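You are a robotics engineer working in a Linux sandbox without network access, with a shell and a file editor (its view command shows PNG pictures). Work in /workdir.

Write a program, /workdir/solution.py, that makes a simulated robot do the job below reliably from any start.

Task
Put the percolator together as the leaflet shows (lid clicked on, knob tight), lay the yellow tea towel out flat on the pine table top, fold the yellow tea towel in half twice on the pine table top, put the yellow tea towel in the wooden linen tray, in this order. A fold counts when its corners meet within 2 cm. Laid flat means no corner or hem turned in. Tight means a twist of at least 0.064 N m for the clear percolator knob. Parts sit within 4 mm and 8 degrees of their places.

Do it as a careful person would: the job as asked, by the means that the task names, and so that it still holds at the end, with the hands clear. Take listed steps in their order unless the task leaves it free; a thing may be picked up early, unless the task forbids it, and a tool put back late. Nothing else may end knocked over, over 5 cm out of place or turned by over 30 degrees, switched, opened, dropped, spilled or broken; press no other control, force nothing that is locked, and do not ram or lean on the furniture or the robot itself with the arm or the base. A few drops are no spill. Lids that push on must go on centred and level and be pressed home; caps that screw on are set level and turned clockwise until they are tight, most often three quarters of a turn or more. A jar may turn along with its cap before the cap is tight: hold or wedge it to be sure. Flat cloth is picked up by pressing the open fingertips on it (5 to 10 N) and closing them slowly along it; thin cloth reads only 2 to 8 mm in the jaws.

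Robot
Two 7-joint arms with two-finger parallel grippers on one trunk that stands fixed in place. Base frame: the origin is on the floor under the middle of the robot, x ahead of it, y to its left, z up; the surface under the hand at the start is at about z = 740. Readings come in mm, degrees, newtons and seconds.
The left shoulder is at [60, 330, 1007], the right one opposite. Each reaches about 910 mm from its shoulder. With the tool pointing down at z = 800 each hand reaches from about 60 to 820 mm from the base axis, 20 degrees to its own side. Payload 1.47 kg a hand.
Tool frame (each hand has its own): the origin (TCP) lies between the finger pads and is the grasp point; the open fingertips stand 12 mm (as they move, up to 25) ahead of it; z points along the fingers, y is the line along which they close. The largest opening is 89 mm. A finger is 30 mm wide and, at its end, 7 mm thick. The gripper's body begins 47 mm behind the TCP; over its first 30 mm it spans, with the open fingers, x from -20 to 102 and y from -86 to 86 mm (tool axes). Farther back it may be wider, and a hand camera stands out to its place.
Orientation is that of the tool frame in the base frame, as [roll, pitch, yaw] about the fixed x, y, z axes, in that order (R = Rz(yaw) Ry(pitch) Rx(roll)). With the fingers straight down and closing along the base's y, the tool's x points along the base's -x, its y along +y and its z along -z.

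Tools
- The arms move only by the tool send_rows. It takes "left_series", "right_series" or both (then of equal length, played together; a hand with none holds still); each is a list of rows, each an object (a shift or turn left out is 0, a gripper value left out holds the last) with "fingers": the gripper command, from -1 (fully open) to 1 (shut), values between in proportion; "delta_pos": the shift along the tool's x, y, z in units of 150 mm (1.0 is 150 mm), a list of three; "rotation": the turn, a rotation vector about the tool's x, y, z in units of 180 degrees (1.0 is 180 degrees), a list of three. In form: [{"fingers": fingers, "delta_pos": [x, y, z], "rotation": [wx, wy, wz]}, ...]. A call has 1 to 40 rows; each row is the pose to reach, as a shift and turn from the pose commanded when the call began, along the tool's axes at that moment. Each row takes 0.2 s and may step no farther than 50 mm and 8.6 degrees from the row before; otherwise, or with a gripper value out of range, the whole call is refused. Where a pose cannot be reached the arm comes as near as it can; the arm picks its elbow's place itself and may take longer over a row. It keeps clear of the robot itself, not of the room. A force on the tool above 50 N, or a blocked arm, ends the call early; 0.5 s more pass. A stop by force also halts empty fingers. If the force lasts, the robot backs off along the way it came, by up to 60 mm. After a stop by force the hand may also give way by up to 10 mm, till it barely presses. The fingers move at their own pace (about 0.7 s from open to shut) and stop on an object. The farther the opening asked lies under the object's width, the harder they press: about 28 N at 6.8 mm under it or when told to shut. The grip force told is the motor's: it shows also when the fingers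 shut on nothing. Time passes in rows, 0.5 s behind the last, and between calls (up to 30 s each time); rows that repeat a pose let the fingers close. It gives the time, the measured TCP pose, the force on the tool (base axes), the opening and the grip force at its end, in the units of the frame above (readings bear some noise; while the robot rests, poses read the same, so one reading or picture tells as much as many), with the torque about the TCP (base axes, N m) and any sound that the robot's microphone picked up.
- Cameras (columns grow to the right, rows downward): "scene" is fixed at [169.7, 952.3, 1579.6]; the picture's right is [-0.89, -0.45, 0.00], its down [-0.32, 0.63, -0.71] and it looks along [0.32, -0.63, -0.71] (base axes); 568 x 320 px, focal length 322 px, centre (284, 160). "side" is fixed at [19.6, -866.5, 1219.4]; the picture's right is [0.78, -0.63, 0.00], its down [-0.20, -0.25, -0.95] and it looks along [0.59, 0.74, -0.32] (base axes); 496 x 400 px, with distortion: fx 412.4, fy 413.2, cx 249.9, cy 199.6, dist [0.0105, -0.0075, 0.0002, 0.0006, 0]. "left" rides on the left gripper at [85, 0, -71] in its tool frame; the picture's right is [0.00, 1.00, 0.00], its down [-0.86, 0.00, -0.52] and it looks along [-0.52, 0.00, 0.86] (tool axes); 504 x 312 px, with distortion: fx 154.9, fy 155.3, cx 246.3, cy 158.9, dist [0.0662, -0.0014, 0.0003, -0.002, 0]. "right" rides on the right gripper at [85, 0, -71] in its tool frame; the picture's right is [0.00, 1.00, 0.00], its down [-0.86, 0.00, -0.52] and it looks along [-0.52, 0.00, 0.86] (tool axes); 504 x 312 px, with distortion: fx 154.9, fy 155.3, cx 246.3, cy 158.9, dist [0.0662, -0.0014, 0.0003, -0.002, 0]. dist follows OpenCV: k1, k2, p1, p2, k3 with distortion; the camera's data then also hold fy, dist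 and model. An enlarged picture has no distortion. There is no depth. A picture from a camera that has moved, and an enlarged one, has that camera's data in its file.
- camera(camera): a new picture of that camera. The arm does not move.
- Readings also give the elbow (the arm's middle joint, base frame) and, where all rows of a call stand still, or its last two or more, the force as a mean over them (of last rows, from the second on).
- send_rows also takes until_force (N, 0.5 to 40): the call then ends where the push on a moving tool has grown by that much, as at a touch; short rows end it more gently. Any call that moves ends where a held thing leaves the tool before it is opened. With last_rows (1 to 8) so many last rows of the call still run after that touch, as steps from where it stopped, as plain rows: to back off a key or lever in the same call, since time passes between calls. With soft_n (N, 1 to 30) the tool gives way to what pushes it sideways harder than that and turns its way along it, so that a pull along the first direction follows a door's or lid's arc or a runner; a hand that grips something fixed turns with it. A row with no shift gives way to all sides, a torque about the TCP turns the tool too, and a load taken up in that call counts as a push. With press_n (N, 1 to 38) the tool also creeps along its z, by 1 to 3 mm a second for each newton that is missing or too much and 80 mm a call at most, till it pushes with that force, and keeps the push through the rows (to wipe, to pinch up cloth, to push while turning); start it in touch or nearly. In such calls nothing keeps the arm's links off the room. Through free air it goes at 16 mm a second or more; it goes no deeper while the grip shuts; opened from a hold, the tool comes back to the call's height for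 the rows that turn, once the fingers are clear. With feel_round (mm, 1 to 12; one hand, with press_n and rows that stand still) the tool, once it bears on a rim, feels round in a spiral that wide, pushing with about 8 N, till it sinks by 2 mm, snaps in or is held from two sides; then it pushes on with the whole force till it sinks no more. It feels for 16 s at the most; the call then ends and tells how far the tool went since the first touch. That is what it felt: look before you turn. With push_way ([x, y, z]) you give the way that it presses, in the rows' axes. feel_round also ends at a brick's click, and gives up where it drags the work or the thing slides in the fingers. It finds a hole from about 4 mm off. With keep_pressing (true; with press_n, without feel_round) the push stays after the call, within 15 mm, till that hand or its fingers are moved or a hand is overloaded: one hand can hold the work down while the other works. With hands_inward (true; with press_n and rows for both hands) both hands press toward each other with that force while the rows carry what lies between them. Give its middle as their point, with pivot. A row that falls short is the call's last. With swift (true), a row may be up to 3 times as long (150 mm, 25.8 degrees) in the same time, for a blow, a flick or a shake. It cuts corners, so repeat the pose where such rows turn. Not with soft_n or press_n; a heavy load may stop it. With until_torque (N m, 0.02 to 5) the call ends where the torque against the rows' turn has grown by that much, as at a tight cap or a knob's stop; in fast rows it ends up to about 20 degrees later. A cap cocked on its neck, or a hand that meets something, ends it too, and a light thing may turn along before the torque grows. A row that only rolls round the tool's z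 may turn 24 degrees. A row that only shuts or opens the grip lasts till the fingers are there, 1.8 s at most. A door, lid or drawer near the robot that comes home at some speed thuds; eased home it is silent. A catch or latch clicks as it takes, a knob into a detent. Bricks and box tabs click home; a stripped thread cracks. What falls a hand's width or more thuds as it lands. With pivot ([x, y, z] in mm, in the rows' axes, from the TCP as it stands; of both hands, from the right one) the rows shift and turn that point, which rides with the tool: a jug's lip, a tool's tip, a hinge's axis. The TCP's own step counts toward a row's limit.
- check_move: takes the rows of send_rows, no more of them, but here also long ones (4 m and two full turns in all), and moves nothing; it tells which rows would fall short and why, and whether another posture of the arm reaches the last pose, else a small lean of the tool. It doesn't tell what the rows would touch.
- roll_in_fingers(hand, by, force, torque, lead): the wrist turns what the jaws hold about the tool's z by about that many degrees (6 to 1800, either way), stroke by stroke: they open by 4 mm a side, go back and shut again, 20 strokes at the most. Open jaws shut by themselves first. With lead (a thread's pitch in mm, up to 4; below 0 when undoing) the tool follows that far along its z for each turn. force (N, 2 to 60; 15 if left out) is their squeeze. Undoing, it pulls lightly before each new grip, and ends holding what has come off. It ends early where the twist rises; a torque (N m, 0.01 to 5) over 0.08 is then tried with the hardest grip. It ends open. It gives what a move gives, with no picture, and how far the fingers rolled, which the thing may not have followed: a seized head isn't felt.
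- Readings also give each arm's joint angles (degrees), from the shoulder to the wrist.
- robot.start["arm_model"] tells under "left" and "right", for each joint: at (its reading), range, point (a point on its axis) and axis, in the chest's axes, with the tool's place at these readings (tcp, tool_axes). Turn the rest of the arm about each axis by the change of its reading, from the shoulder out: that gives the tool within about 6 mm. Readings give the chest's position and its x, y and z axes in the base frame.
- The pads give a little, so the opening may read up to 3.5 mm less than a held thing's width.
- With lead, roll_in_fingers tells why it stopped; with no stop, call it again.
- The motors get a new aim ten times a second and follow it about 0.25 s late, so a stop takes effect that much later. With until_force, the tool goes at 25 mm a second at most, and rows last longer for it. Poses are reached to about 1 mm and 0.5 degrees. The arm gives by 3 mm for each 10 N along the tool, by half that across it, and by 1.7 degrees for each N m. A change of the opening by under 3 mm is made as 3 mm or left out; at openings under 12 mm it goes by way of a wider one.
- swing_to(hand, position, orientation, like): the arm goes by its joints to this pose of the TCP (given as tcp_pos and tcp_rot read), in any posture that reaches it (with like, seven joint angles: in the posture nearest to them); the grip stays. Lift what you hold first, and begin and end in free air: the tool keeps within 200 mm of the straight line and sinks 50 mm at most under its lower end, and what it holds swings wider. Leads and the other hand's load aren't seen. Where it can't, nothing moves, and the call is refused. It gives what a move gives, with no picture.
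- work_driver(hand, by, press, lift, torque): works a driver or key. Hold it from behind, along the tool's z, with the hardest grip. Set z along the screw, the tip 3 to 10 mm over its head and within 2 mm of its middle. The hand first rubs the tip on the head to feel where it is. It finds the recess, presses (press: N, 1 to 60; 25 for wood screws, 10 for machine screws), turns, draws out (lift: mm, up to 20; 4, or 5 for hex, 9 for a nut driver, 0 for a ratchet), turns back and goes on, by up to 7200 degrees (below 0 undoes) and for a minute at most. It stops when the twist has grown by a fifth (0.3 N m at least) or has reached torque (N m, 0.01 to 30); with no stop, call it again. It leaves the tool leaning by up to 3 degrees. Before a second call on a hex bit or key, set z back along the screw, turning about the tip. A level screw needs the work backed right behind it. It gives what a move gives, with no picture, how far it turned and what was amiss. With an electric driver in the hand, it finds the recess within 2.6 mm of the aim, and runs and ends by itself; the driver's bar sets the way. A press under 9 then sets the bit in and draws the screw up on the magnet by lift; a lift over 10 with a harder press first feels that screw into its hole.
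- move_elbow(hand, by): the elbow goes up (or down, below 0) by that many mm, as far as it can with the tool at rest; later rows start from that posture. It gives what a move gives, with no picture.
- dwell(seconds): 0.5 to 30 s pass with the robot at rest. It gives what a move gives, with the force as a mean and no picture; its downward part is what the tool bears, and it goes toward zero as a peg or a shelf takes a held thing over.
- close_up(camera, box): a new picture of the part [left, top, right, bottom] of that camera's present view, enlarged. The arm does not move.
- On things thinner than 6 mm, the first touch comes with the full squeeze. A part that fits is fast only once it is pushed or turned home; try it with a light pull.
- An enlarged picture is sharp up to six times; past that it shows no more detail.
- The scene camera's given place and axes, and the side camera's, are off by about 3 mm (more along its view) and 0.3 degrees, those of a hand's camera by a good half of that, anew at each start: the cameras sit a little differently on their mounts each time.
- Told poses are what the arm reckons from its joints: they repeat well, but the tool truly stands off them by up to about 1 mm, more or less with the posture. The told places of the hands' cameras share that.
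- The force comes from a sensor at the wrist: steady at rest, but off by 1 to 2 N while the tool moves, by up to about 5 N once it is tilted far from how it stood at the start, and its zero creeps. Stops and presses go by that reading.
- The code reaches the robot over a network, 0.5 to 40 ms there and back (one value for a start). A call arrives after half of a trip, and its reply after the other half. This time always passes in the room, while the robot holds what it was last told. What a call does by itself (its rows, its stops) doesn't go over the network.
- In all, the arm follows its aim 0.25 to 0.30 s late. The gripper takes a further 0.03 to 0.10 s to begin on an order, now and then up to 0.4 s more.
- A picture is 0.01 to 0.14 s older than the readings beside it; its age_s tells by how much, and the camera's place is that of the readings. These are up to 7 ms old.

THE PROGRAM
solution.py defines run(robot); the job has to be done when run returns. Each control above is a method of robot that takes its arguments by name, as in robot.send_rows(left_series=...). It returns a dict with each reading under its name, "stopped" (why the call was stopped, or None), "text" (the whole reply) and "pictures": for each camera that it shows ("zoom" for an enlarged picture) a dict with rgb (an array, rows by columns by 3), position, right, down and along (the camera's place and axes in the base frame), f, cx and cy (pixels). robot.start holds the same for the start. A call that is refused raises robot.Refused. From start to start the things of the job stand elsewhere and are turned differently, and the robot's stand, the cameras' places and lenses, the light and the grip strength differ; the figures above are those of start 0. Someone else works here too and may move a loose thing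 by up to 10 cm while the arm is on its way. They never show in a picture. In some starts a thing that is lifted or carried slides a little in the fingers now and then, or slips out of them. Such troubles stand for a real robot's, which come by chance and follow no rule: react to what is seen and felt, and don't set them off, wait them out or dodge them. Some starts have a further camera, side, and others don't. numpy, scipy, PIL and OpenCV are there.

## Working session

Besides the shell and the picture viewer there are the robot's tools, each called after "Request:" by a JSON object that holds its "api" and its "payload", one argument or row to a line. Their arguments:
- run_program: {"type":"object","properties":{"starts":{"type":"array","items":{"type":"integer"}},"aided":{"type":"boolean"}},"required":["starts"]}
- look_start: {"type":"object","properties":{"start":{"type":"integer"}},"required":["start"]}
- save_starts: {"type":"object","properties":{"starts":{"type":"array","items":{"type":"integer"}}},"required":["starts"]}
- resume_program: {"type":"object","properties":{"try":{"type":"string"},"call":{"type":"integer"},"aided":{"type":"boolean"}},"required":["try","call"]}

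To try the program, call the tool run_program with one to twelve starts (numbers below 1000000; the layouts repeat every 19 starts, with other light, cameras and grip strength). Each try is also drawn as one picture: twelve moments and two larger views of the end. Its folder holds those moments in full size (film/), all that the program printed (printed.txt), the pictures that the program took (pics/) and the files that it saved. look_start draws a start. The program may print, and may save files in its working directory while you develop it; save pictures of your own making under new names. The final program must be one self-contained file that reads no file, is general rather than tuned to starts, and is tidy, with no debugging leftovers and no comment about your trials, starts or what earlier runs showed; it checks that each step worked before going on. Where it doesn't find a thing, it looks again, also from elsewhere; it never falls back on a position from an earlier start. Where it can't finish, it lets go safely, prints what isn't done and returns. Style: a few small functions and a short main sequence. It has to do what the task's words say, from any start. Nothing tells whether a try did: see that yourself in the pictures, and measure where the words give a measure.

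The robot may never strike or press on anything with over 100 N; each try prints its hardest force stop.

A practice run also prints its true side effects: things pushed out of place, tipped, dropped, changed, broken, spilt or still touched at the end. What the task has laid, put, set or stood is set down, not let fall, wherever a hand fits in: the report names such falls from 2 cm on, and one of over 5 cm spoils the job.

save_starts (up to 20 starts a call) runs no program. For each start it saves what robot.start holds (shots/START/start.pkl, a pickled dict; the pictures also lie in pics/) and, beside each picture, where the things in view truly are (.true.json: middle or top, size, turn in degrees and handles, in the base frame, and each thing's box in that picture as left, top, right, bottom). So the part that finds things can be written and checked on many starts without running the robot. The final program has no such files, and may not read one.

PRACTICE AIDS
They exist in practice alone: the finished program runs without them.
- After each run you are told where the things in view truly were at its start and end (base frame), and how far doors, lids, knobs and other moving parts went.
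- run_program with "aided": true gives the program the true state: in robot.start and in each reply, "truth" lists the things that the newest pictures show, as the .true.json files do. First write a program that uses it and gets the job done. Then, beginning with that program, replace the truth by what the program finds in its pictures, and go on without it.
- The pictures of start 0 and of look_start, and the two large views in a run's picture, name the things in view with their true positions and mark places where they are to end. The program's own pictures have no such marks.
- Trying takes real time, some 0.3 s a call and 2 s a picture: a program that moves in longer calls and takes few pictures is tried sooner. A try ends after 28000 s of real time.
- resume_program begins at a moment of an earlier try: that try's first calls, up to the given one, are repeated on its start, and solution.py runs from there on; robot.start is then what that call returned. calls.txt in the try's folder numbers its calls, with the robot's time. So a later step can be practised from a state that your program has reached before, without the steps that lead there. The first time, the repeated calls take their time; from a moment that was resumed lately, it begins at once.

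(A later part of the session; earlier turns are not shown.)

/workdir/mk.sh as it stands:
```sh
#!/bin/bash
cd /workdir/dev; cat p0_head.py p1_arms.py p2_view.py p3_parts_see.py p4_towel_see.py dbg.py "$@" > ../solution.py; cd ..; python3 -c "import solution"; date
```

View /workdir/m0.png

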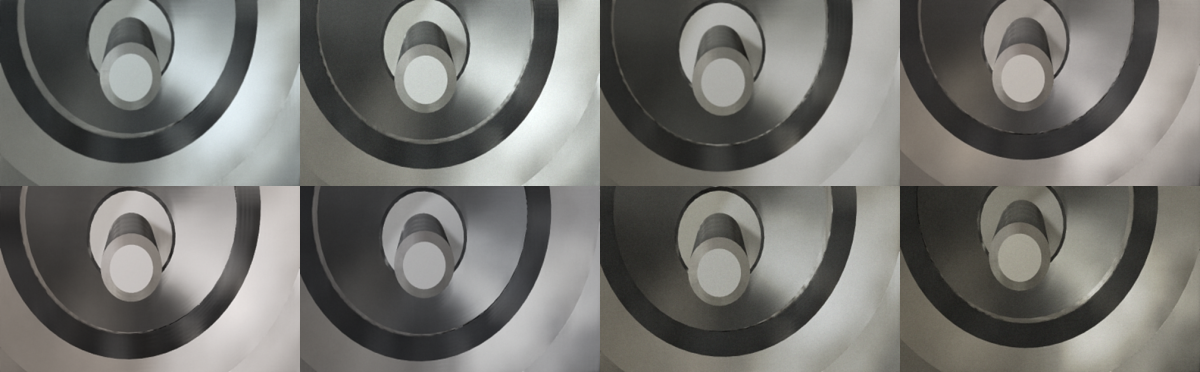

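```bash
cd /workdir/dev; ls -la; cat mk.sh; cat p0_head.py p1_arms.py
```

```text
total 128
drwxr-xr-x 2 agent agent 4096 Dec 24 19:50 .
drwxr-xr-x 7 agent agent 4096 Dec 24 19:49 ..
-rw-r--r-- 1 agent agent 2007 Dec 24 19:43 dbg.py
-rw-r--r-- 1 agent agent 1090 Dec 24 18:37 e1.py
-rw-r--r-- 1 agent agent 1126 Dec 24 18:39 e2.py
-rw-r--r-- 1 agent agent 2984 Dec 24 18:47 e3.py
-rw-r--r-- 1 agent agent   80 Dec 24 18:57 e4.py
-rw-r--r-- 1 agent agent 1030 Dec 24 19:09 e5.py
-rw-r--r-- 1 agent agent 4268 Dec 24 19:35 e6.py
-rw-r--r-- 1 agent agent  768 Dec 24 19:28 e7.py
-rw-r--r-- 1 agent agent  180 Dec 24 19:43 e8.py
-rw-r--r-- 1 agent agent 1232 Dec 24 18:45 kin.py
-rw-r--r-- 1 agent agent 3324 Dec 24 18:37 lib0.py
-rw-r--r-- 1 agent agent  665 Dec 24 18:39 mont.py
-rw-r--r-- 1 agent agent  987 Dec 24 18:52 off.py
-rw-r--r-- 1 agent agent  756 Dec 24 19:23 p0_head.py
-rw-r--r-- 1 agent agent 6621 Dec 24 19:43 p1_arms.py
-rw-r--r-- 1 agent agent 4289 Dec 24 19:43 p2_view.py
-rw-r--r-- 1 agent agent 3781 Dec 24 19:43 p3_parts_see.py
-rw-r--r-- 1 agent agent 3456 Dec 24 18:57 p4_towel_see.py
-rw-r--r-- 1 agent agent 9271 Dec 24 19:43 p5_percolator.py
-rw-r--r-- 1 agent agent 1839 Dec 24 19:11 t1.py
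-rw-r--r-- 1 agent agent 1039 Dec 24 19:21 t2.py
-rw-r--r-- 1 agent agent  886 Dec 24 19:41 t3.py
-rw-r--r-- 1 agent agent  748 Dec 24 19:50 t4.py
-rw-r--r-- 1 agent agent 7443 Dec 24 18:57 tw.py
"""Assemble the percolator, then spread, fold and put away the tea towel."""
import cv2
import numpy as np
from scipy import ndimage
from scipy.optimize import least_squares
from scipy.spatial.transform import Rotation

HANDS = ("left", "right")
SIDE = {"left": 1.0, "right": -1.0}
OPEN = 89.0
TABLE = 740.0


class Failed(Exception):
    """A step could not be done."""


def unit(v):
    v = np.asarray(v, float)
    return v / np.linalg.norm(v)


def norm(v):
    return float(np.linalg.norm(v))


def heading(v):
    return float(np.degrees(np.arctan2(v[1], v[0])))


def toward(angle):
    return np.array([np.cos(np.radians(angle)), np.sin(np.radians(angle))])


def wrap(angle, period=360.0):
    return (angle + period / 2) % period - period / 2


# ---------------------------------------------------------------- moving the arms

def pose(xy, z, yaw, lean=(0.0, 0.0)):
    """A hand pose: place, turn about the vertical, and the way the fingers lean (degrees).

    At yaw 0 the fingers close along y and the camera is on the robot's side."""
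    return np.array([xy[0], xy[1], z, yaw, lean[0], lean[1]], float)


def axes_of(p):
    lean = Rotation.from_rotvec([p[5], -p[4], 0.0], degrees=True)
    return (lean * Rotation.from_euler("z", p[3], degrees=True)).as_matrix() @ np.diag([-1.0, 1.0, -1.0])


def raised(p, dz):
    return p + [0, 0, dz, 0, 0, 0]


def turned(p, angle):
    return p + [0, 0, 0, angle, 0, 0]


def fingertip(gap):
    """How far the fingertips stand ahead of the TCP at this opening."""
    return 25.0 - 13.0 * ((gap - 10.0) / 79.0) ** 2


class Arms:
    """The robot's controls, with poses in the base frame."""

    def __init__(self, robot):
        self.robot = robot
        self.now = robot.dwell(seconds=0.5)
        self.shoulder = {h: np.array(self.now["chest position"][:2]) + [60.0, 330.0 * SIDE[h]] for h in HANDS}
        self.aim = {h: self.pose(h) for h in HANDS}
        self.camera_shift = {h: np.zeros(3) for h in HANDS}

    def axes(self, hand):
        return Rotation.from_euler("xyz", self.now[hand + "_tcp_rot"], degrees=True).as_matrix()

    def place(self, hand):
        return np.array(self.now[hand + "_tcp_pos"], float)

    def gap(self, hand):
        return self.now[hand + "_finger_gap"]

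    def force(self, hand):
        return np.array(self.now[hand + "_contact_force"], float)

    def wrist(self, hand, xy, yaw):
        """The last joint's angle that this yaw takes with the elbow up."""
        return SIDE[hand] * (yaw - heading(np.asarray(xy[:2]) - self.shoulder[hand])) - 180.0

    def yaw_for(self, hand, xy, wrist):
        return SIDE[hand] * (wrist - self.wrist(hand, xy, 0.0))

    def easy_yaw(self, hand, xy, yaw, period=360.0, wrist=0.0):
        """The yaw, give or take whole periods, that leaves the last joint nearest to `wrist`."""
        return yaw - SIDE[hand] * period * round((self.wrist(hand, xy, yaw) - wrist) / period)

    def pose(self, hand):
        axes, place = self.axes(hand), self.place(hand)
        flat = axes[:2, 2]
        lean = flat / max(norm(flat), 1e-9) * np.degrees(np.arctan2(norm(flat), -axes[2, 2]))
        yaw = heading(Rotation.from_rotvec([-lean[1], lean[0], 0], degrees=True).apply(-axes[:, 0]))
        return pose(place, place[2], self.easy_yaw(hand, place, yaw, wrist=self.now[hand + "_joint angles"][6]), lean)

    def call(self, control, hands, goals=None, **arguments):
        """Use a control, and keep track of the poses that the next rows will start from."""
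        self.now = getattr(self.robot, control)(**arguments)
        for hand in hands:
            found = self.pose(hand)
            goal = goals[hand] if goals and not self.now["stopped"] else found
            self.aim[hand] = goal + 0.3 * (found - goal) if norm(found - goal) < 2.0 else found
        return self.now["stopped"]

    def rows(self, hand, poses, gaps):
        place, axes = self.aim[hand][:3], axes_of(self.aim[hand])
        rows = []
        for p, gap in zip(poses, gaps):
            row = {"delta_pos": (axes.T @ (p[:3] - place) / 150.0).tolist(),
                   "rotation": (Rotation.from_matrix(axes.T @ axes_of(p)).as_rotvec() / np.pi).tolist()}
            if gap is not None:
                row["fingers"] = float(np.clip(1.0 - 2.0 * gap / OPEN, -1.0, 1.0))
            rows.append(row)
        return rows

    def trace(self, ways, speed, spin):
        """Cut each hand's way points into rows that the hands play together."""
        last = {h: self.aim[h] for h in ways}
        out = {h: [] for h in ways}
        for goals in zip(*ways.values()):
            steps = [g - last[h] for h, g in zip(ways, goals)]
            seconds = max(max(norm(s[:3]) / speed, (abs(s[3]) + norm(s[4:])) / spin) for s in steps)
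            count = max(1, int(np.ceil(seconds / 0.2)))
            for h, s in zip(ways, steps):
                out[h] += [last[h] + s * k / count for k in range(1, count + 1)]
                last[h] = last[h] + s
        return {h: poses + poses[-1:] for h, poses in out.items()}

    def move(self, ways, speed=220.0, gap=None, spin=40.0, **options):
        """Take one or both hands through their way points; returns why it stopped, or None."""
        poses = self.trace({h: np.atleast_2d(w) for h, w in ways.items()}, speed, spin)
        total = len(next(iter(poses.values())))
        size = int(np.ceil(total / np.ceil(total / 40)))
        for first in range(0, total, size):
            part = {h: p[first:first + size] for h, p in poses.items()}
            series = {h + "_series": self.rows(h, p, [gap] * size) for h, p in part.items()}
            if self.call("send_rows", part, {h: p[-1] for h, p in part.items()}, **series, **options):
                break
        return self.now["stopped"]

    def travel(self, goals, height, **options):
        """Go up to a safe height, across, and down to the goals."""
        def lifted(p):
            return raised(p, max(0.0, height - p[2]))
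        return self.move({h: [lifted(self.aim[h]), lifted(goal), goal] for h, goal in goals.items()}, **options)

    def fingers(self, hands, gaps, **options):
        gaps = np.atleast_1d(gaps)
        series = {h + "_series": self.rows(h, [self.aim[h]] * len(gaps), gaps) for h in hands}
        return self.call("send_rows", hands, None if options else self.aim, **series, **options)

    def swing(self, hand, goal):
        """Go by the joints, and arrive with the elbow up."""
        reach = heading(goal[:2] - self.shoulder[hand]) * -SIDE[hand]
        like = [reach, 5.0, 0.0, 105.0, 0.0, 75.0, float(np.clip(self.wrist(hand, goal, goal[3]), -170, 170))]
        turn = Rotation.from_matrix(axes_of(goal)).as_euler("xyz", degrees=True)
        self.call("swing_to", [hand], {hand: goal}, hand=hand, position=goal[:3].tolist(), orientation=turn.tolist(),
                  like=like)

    def wait(self, seconds):
        self.call("dwell", [], seconds=seconds)

    def picture(self, hand, points=None):
        """The hand camera's picture, or the part of it that shows these points, enlarged."""
        shift = self.axes(hand) @ self.camera_shift[hand]
        whole = View(self.robot.camera(camera=hand)["pictures"][hand], shift)
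        if points is None:
            return whole
        return View(self.robot.close_up(camera=hand, box=whole.box_round(points))["pictures"]["zoom"], shift)

cat: mk.sh: No such file or directory
```

```bash
cd /workdir/dev; cat p2_view.py p3_parts_see.py
```

```text
# ---------------------------------------------------------------- pictures

class View:
    """A picture with its camera."""

    def __init__(self, picture, shift):
        self.rgb = picture["rgb"]
        self.eye = np.array(picture["position"], float) + shift
        self.axes = np.array([picture["right"], picture["down"], picture["along"]], float)
        self.focal = np.array([picture["f"], picture.get("fy", picture["f"])], float)
        self.centre = np.array([picture["cx"], picture["cy"]], float)
        self.dist = np.array(picture.get("dist", np.zeros(5)), float)
        self.size = np.array(self.rgb.shape[1::-1])

    def project(self, points):
        local = (np.asarray(points, float) - self.eye) @ self.axes.T
        depth = np.maximum(local[..., 2], 1e-3)
        x, y = local[..., 0] / depth, local[..., 1] / depth
        k1, k2, p1, p2, _ = self.dist
        r2 = np.minimum(x * x + y * y, 9.0)
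        gain = 1 + k1 * r2 + k2 * r2 * r2
        bent = np.stack([x * gain + 2 * p1 * x * y + p2 * (r2 + 2 * x * x),
                         y * gain + p1 * (r2 + 2 * y * y) + 2 * p2 * x * y], -1)
        return bent * self.focal + self.centre - 0.5

    def rays(self, pixels):
        flat = (np.asarray(pixels, float).reshape(-1, 1, 2) + 0.5 - self.centre) / self.focal
        flat = cv2.undistortPoints(flat, np.eye(3), self.dist).reshape(-1, 2)
        return np.c_[flat, np.ones(len(flat))] @ self.axes

    def on_level(self, pixels, z):
        rays = self.rays(pixels)
        return self.eye + rays * ((z - self.eye[2]) / rays[:, 2:])

    def box_round(self, points):
        """The part of the picture that holds these points."""
        pixels = self.project(points).reshape(-1, 2)
        low = np.clip(pixels.min(0), 0, self.size - 30)
        return [int(round(edge)) for edge in np.r_[low, np.clip(pixels.max(0), low + 30, self.size)]]


def patch(low, high, z):
    return np.array([[x, y, z] for x in (low[0], high[0]) for y in (low[1], high[1])])


def circle(middle, radius):
    return middle + np.c_[radius * toward(np.arange(0, 360, 30)).T, np.zeros(12)]


def tints(rgb, blur=0.8):
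    """Redness, yellowness and brightness, as logarithms: a change of light only shifts them."""
    light = np.log(cv2.GaussianBlur(rgb.astype(np.float32), (0, 0), blur) + 4.0)
    return light[..., 0] - light[..., 1], light[..., 1] - light[..., 2], light[..., 1]


def disc(radius):
    size = 2 * int(round(radius)) + 1
    return cv2.getStructuringElement(cv2.MORPH_ELLIPSE, (size, size))


def morph(mask, how, radius):
    return cv2.morphologyEx(mask.astype(np.uint8), how, disc(radius)) > 0


def largest(mask, weight=None):
    labels, count = ndimage.label(mask)
    if not count:
        return mask
    return labels == 1 + np.argmax(ndimage.sum(mask if weight is None else weight, labels, range(1, count + 1)))


class Plan:
    """What some views show of a level, drawn from above; rows run along x, columns along y."""

    def __init__(self, views, low, high, z, cell=1.0):
        self.low, self.cell = np.array(low, float), cell
        self.xy = np.stack(np.meshgrid(*[np.arange(a, b, cell) for a, b in zip(low, high)], indexing="ij"), -1)
        points = np.dstack([self.xy, np.full(self.xy.shape[:2], z)])
        self.rgb = np.zeros(self.xy.shape[:2] + (3,), np.uint8)
        self.seen = np.zeros(self.xy.shape[:2], bool)
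        for view in views:
            pixels = view.project(points).astype(np.float32)
            inside = ((pixels >= 0) & (pixels <= view.size - 1)).all(-1)
            self.rgb[inside] = cv2.remap(view.rgb, pixels, None, cv2.INTER_LINEAR)[inside]
            self.seen |= inside

    def outline(self, mask):
        """The mask's border, anticlockwise, a point for each millimetre."""
        loops, _ = cv2.findContours(mask.astype(np.uint8), cv2.RETR_EXTERNAL, cv2.CHAIN_APPROX_NONE)
        loop = max(loops, key=len)[:, 0, ::-1] * self.cell + self.low
        loop = ndimage.gaussian_filter1d(loop, 1.5, axis=0, mode="wrap")
        if cv2.contourArea(loop.astype(np.float32), oriented=True) < 0:
            loop = loop[::-1]
        run = np.r_[0, np.cumsum(np.linalg.norm(np.diff(loop, axis=0), axis=1))]
        return np.stack([np.interp(np.arange(0, run[-1]), run, c) for c in loop.T], -1)


# ---------------------------------------------------------------- seeing round parts

# A part's round edges: radius, height over its foot, and 1 where the pale side is the inner one.
RINGS = {"pot": [(40.9, 125, -1)],
         "stem": [(25.2, 1, 1)],
         "tip": [(2.85, 128, 1)],
         "basket": [(36.2, 40, 1), (33.5, 40, -1), (4.2, 40, -1)],
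         "spreader": [(37.2, 2, 1), (4.2, 12, -1)],
         "lid": [(45.1, 8, 1), (11.75, 25, -1)],
         "knob": [(17.35, 19.4, 1)]}
RINGS["lid on"] = RINGS["lid"]


def paleness(rgb):
    """Steel and glass are pale in all three colours; wood and the teal tray lack one."""
    return np.log(rgb.min(-1).astype(np.float32) + 25.0)


def ring_scores(views, rings, low, high, z, cell):
    """How well each place suits the foot of a part with these rings, from -1 to 1."""
    margin = int(50 / cell)
    total = 0.0
    for radius, height, sign in rings:
        plan = Plan(views, np.subtract(low, margin * cell), np.add(high, margin * cell), z + height, cell)
        slope = np.array(np.gradient(cv2.GaussianBlur(paleness(plan.rgb), (0, 0), 0.7)))
        slope *= morph(plan.seen, cv2.MORPH_ERODE, 3) / (np.hypot(*slope) + 0.03)
        out = np.mgrid[-margin:margin + 1, -margin:margin + 1] * cell
        far = np.hypot(*out) + 1e-6
        band = np.exp(-0.5 * ((far - radius) / (0.6 * cell)) ** 2)
        total = total - sign * sum(cv2.filter2D(s, -1, o / far * band / band.sum()) for s, o in zip(slope, out))
    inner = np.s_[margin:-margin, margin:-margin]
    return plan.xy[inner], total[inner] / len(rings)


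def best_places(views, rings, z, count=2):
    """The places on the table's left half that suit these rings best."""
    xy, scores = ring_scores(views, rings, (190, 20), (760, 640), z, 1.5)
    peaks = scores == ndimage.maximum_filter(scores, 25)
    return [np.r_[place, z] for place in xy[peaks][np.argsort(-scores[peaks])[:count]]]


def ring_edges(view, ring, foot, reach):
    """The rays through the sharpest change of tone along each spoke of a ring."""
    radius, height, sign = ring
    spokes = toward(np.arange(0, 360, 5 if radius > 6 else 15)).T
    radii = radius + np.linspace(-reach, reach, 41)
    points = foot + np.dstack([radii[:, None, None] * spokes, np.full((len(radii), len(spokes)), height)])
    tones = cv2.remap(view.rgb.min(-1).astype(np.float32), view.project(points).astype(np.float32), None,
                      cv2.INTER_LINEAR, borderMode=cv2.BORDER_REPLICATE)
    change = -sign * ndimage.gaussian_filter1d(tones, 2.5, axis=0, order=1, mode="nearest")
    return points[change.argmax(0), np.arange(len(spokes))] - view.eye


def fit_rings(view, rings, near, reach=12.0, level=False, drops=(0.0,)):
    """The foot of a part near this place, and the share of its edges that bear it out.

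    Unless its `level` is known, the size of the rings tells how far away it is."""
    maps = [ring_scores([view], rings, near[:2] - reach, near[:2] + reach, near[2] - drop, 0.8) for drop in drops]
    best = np.argmax([scores.max() for _, scores in maps])
    xy, scores = maps[best]
    foot = np.r_[xy.reshape(-1, 2)[scores.argmax()], near[2] - drops[best]]
    for width in (2.0, 1.2, 1.2):
        edges = [ring_edges(view, ring, foot, width) for ring in rings]

        def misses(guess):
            z = near[2] if level else guess[2]
            return np.concatenate([
                np.linalg.norm(view.eye[:2] + rays[:, :2] * (z + height - view.eye[2]) / rays[:, 2:] - guess[:2], axis=1)
                - radius for rays, (radius, height, _) in zip(edges, rings)])

        fit = least_squares(misses, foot, loss="cauchy", f_scale=0.25)
        foot = np.r_[fit.x[:2], near[2] if level else fit.x[2]]
    return foot, float(np.mean(np.abs(fit.fun) < 0.45))
```

```bash
cd /workdir/dev; cat p5_percolator.py e8.py dbg.py
```

```text
# ---------------------------------------------------------------- the percolator

# In the leaflet's order: width in the jaws, height of the fingertips over the part's foot,
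# the part's own height, and the height of its foot over the table once it is set in.
PARTS = {"stem": (8.0, 85.0, 128.0, 4.0),
         "basket": (13.5, 12.0, 40.0, 74.0),
         "spreader": (16.0, 3.5, 12.0, 114.0),
         "lid": (32.0, 15.0, 25.0, 119.0),
         "knob": (40.0, 8.0, 29.0, 137.0)}
OVER_POT = TABLE + 200.0


class Percolator:
    """The left hand's work on the percolator."""

    def __init__(self, arms):
        self.arms = arms
        self.places = {}

    def upright(self, xy, z, wrist=150.0):
        return pose(xy, z, self.arms.yaw_for("left", xy, wrist))

    def measure(self, name, near, reach=12.0, level=False, drops=(0.0,)):
        radius, height, _ = RINGS[name][0]
        shown = np.concatenate([circle(near + [0, 0, height - drop], radius + reach) for drop in drops])
        foot, share = fit_rings(self.arms.picture("left", shown), RINGS[name], near, reach, level, drops)
        log('   seen', name, foot, round(share, 2), 'near', near, [(t['centre'], t['tilt']) for t in self.arms.robot.seen if name in t['name']])  #DBG
        return foot, share

    def look_down(self, xy, height):
        """Bring the camera straight over a place."""
        goal = self.upright(xy, height)
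        goal[:2] += 72.0 * toward(goal[3])
        self.arms.travel({"left": goal}, max(height, OVER_POT))

    def likely_places(self, name):
        """Where it was last seen, then the best matches in pictures from several sides."""
        if name in self.places:
            yield self.places[name]
        z = TABLE + {"pot": 0.0, "lid on": PARTS["lid"][3]}.get(name, 4.0)
        for stand in ((400, 330), (340, 180), (380, 500)):
            self.arms.travel({"left": self.upright(stand, TABLE + 440)}, OVER_POT + 100)
            views = [self.arms.picture("left", patch((x, stand[1] - 250), (x + 290, stand[1] + 250), z + 40))
                     for x in (450, 200)]
            for other in PARTS.keys() - self.places.keys() - {name}:
                self.places[other] = best_places(views, RINGS[other], TABLE + 4.0)[0]
            yield from best_places(views, RINGS[name], z)

    def find(self, name, height=TABLE + 165):
        for near in self.likely_places(name):
            self.look_down(near, height)
            foot, share = self.measure(name, near, level=name == "knob")
            if share > 0.7 and abs(foot[2] - near[2]) < 10:
                self.places[name] = foot
                return foot
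        raise Failed(f"the percolator's {name} was not found")

    def calibrate(self):
        """Learn how the camera sits on the hand, from the pot's rim seen from opposite sides."""
        pot, seen = self.find("pot", OVER_POT + 60), []
        for wrist in (-30.0, 150.0):
            self.arms.travel({"left": self.upright(pot, OVER_POT + 60, wrist)}, OVER_POT + 60)
            seen.append(self.measure("pot", pot))
        (first, share), (second, other_share) = seen
        shift = np.r_[(first - second)[:2] / 2, TABLE - (first + second)[2] / 2]
        if min(share, other_share) < 0.7 or norm(shift) > 12:
            raise Failed("the pot's rim was not seen clearly")
        self.arms.camera_shift["left"] += self.arms.axes("left").T @ shift
        self.places["pot"] = second + shift
        log('shift', self.arms.camera_shift['left'])  #DBG

    def pick(self, name):
        """Grip a part; returns how far its foot hangs under the TCP."""
        arms, (width, tips, tall, _) = self.arms, PARTS[name]
        foot = self.find(name)
        hang = tips + fingertip(width)
        grip = self.upright(foot, foot[2] + hang)
        arms.travel({"left": raised(grip, tall - tips + 14)}, TABLE + 165, gap=width + 14)
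        seen, share = self.measure(name, foot)
        if share < 0.5 or norm(seen - foot) > 7:
            raise Failed(f"the {name} is no longer where it was")
        arms.move({"left": grip}, speed=25, until_force=6)
        if arms.place("left")[2] < grip[2] + 4:
            arms.fingers(["left"], 0)
        say(arms, name + ' held', 'left')  #DBG
        self.check_hold(name)
        return arms.place("left")[2] - foot[2]

    def check_hold(self, name):
        if abs(self.arms.gap("left") - PARTS[name][0]) > 4:
            raise Failed(f"the {name} is not in the hand")

    def target(self, name, height):
        """The axis that the part has to go down on."""
        if name == "knob":
            self.places.setdefault("lid on", self.places["pot"] + [0, 0, PARTS["lid"][3]])
            return self.find("lid on", height)
        pot = self.find("pot", height)
        if name in ("basket", "spreader"):
            return self.stem_tip(pot)
        return pot

    def stem_tip(self, pot):
        tip, share = self.measure("tip", np.r_[pot[:2], TABLE + PARTS["stem"][3]], reach=6.0, level=True)
        if share < 0.6 or norm((tip - pot)[:2]) > 4:
            raise Failed("the stem does not stand upright in the pot")
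        return tip

    def lower(self, name, hang):
        """Carry the part over the pot and lower it to its seat; returns whether it got there."""
        arms, seat = self.arms, TABLE + PARTS[name][3]
        height = max(seat + 30, TABLE + 155) + hang
        axis = self.target(name, max(height, OVER_POT))
        self.check_hold(name)
        arms.travel({"left": self.upright(axis, height)}, height, speed=120)
        offset = np.array([0.0, 0.0, -hang])
        if name != "knob":
            foot, share = self.measure(name, arms.place("left") + offset, reach=7.0, drops=np.arange(-2.0, 32.0, 2.0))
            offset = foot - arms.place("left") if share > 0.5 else offset
        self.check_hold(name)
        home = self.upright(axis - offset, seat - offset[2])
        arms.move({"left": raised(home, height - home[2])})
        touched = arms.move({"left": raised(home, -4)}, speed=25, until_force=5)
        say(arms, f'down {offset} high {arms.place("left")[2] - home[2]:.1f}', 'left')  #DBG
        if touched and arms.place("left")[2] > home[2] + 3.5 and name == "knob":
            arms.fingers(["left"], [0], press_n=8, feel_round=3)
        self.check_hold(name)
        return touched and arms.place("left")[2] < home[2] + (24 if name == "knob" else 3.5)

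    def click_lid(self):
        for force in (14, 22, 30, 38):
            self.arms.fingers(["left"], [0] * 7, press_n=force)
            say(self.arms, f'pressed {force}', 'left')  #DBG
            if "snap" in str(self.arms.now.get("heard")):
                return

    def screw_knob(self):
        """Turn the knob till it is tight; pressing down keeps the pot from turning along."""
        arms, (width, tips, _, seat) = self.arms, PARTS["knob"]
        grip = self.upright(arms.place("left"), TABLE + seat + tips + 3 + fingertip(width))
        for _ in range(14):
            arms.fingers(["left"], width + 14)
            arms.move({"left": grip})
            arms.fingers(["left"], 0)
            self.check_hold("knob")
            arms.fingers(["left"], [0, 0], press_n=10)
            stopped = arms.move({"left": turned(arms.aim["left"], -70)}, spin=30, press_n=10, until_torque=0.1)
            say(arms, f'turn {arms.now["left_ft_torque"]}', 'left'); knob_truth(arms)  #DBG
            if stopped:
                arms.fingers(["left"], [0, 0], press_n=10)
                arms.move({"left": turned(arms.aim["left"], -10)}, spin=10, press_n=10)
                say(arms, f'more {arms.now["left_ft_torque"]}', 'left'); knob_truth(arms)  #DBG
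                if arms.now["left_ft_torque"][2] > 0.1:
                    return
        raise Failed("the knob did not get tight")

    def let_go(self, name):
        self.arms.fingers(["left"], PARTS[name][0] + 14)
        self.arms.move({"left": raised(self.arms.aim["left"], 45)}, speed=120)

    def is_home(self, name):
        pot, seat = self.places["lid on" if name == "knob" else "pot"], TABLE + PARTS[name][3]
        self.look_down(pot, OVER_POT + 10)
        foot, share = self.measure("tip" if name == "stem" else name, np.r_[pot[:2], seat], level=name == "stem")
        return share > 0.6 and norm((foot - pot)[:2]) < 10 and abs(foot[2] - seat) < 4

    def fit(self, name):
        hang = self.pick(name)
        if not any(self.lower(name, hang) for _ in range(4)):
            raise Failed(f"the {name} does not go in")
        if name == "lid":
            self.click_lid()
        if name == "knob":
            self.screw_knob()
        self.let_go(name)
        if not self.is_home(name):
            raise Failed(f"the {name} does not sit in its place")


def persist(step, *arguments, tries=4):
    """Do a step, and begin it anew where it fails."""
    for left in reversed(range(tries)):
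        try:
            return step(*arguments)
        except Failed as trouble:
            log('TROUBLE', trouble)  #DBG
            if not left:
                raise


def assemble_percolator(arms):
    percolator = Percolator(arms)
    arms.swing("left", percolator.upright((400, 330), TABLE + 440))
    persist(percolator.calibrate)
    for name in PARTS:
        persist(percolator.fit, name)


def run(robot):
    a = Arms(Spy(robot)); a.swing('right', pose((380, -330), 1080, -45))
    try: assemble_percolator(a); log('DONE')
    except Failed as e: print('not done:', e)
import time as _time, pickle as _pickle
np.set_printoptions(precision=1, suppress=True, linewidth=200)
_T0 = _time.time()
def log(*a):
    with open('log.txt', 'a') as f: print(f'[{_time.time()-_T0:5.0f}]', *a, file=f)
def say(arms, tag, *hands):
    n = arms.now
    for h in hands or HANDS:
        log(tag, 't', n['t'], h[0], arms.pose(h), 'F', arms.force(h), 'gap', arms.gap(h), n[h + '_gripper_force'], 'q', np.array(n[h + '_joint angles']).round(0).astype(int), (n['stopped'] or '')[:90], *[f'{k[:25]}: {str(v)[:110]}' for k, v in n.items() if ('reach' in k and k.startswith(h)) or 'sound' in k or 'hear' in k])
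_TRUTH = {}
def truth(robot, *cams):
    for c in cams:
        r = robot.camera(camera=c)
        for t in r.get('truth', []): _TRUTH[t['name']] = t
    return _TRUTH
def corners(robot, cam='scene'):
    _TRUTH.pop('yellow tea towel', None)
    for c in (cam, 'side', 'right', 'left'):
        t = truth(robot, c).get('yellow tea towel')
        if t: break
    log('towel', np.array(t['own_corners']).astype(int).tolist(), 'open', t['lies_open'], 'top', t['top_z'])
    return np.array(t['own_corners'])
def cube(c, r):
    return np.array(c, float) + np.array([[i, j, k] for i in (-1, 1) for j in (-1, 1) for k in (-1, 1)]) * r
def snap(arms, cam, c, r):
    try:
        v = View(arms.robot.camera(camera=cam)['pictures'][cam]); return arms.robot.close_up(camera=cam, box=v.box_round(cube(c, r)))
    except Exception as e: log('snap', e)
class Spy:
    """Keeps the truth of the newest picture."""
    def __init__(self, robot): self._r = robot; self.seen = []
    def __getattr__(self, k):
        f = getattr(self._r, k)
        if k != 'camera': return f
        def g(**kw):
            r = f(**kw); self.seen = r.get('truth', []); return r
        return g
def knob_truth(a):
    T = truth(a.robot, 'left'); log('    ', [(k[-4:], T[k]['centre'], T[k]['yaw'], T[k]['tilt'], T[k]['foot_top_z'][0]) for k in ('clear percolator knob', 'percolator lid', 'percolator pot') if k in T])
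```

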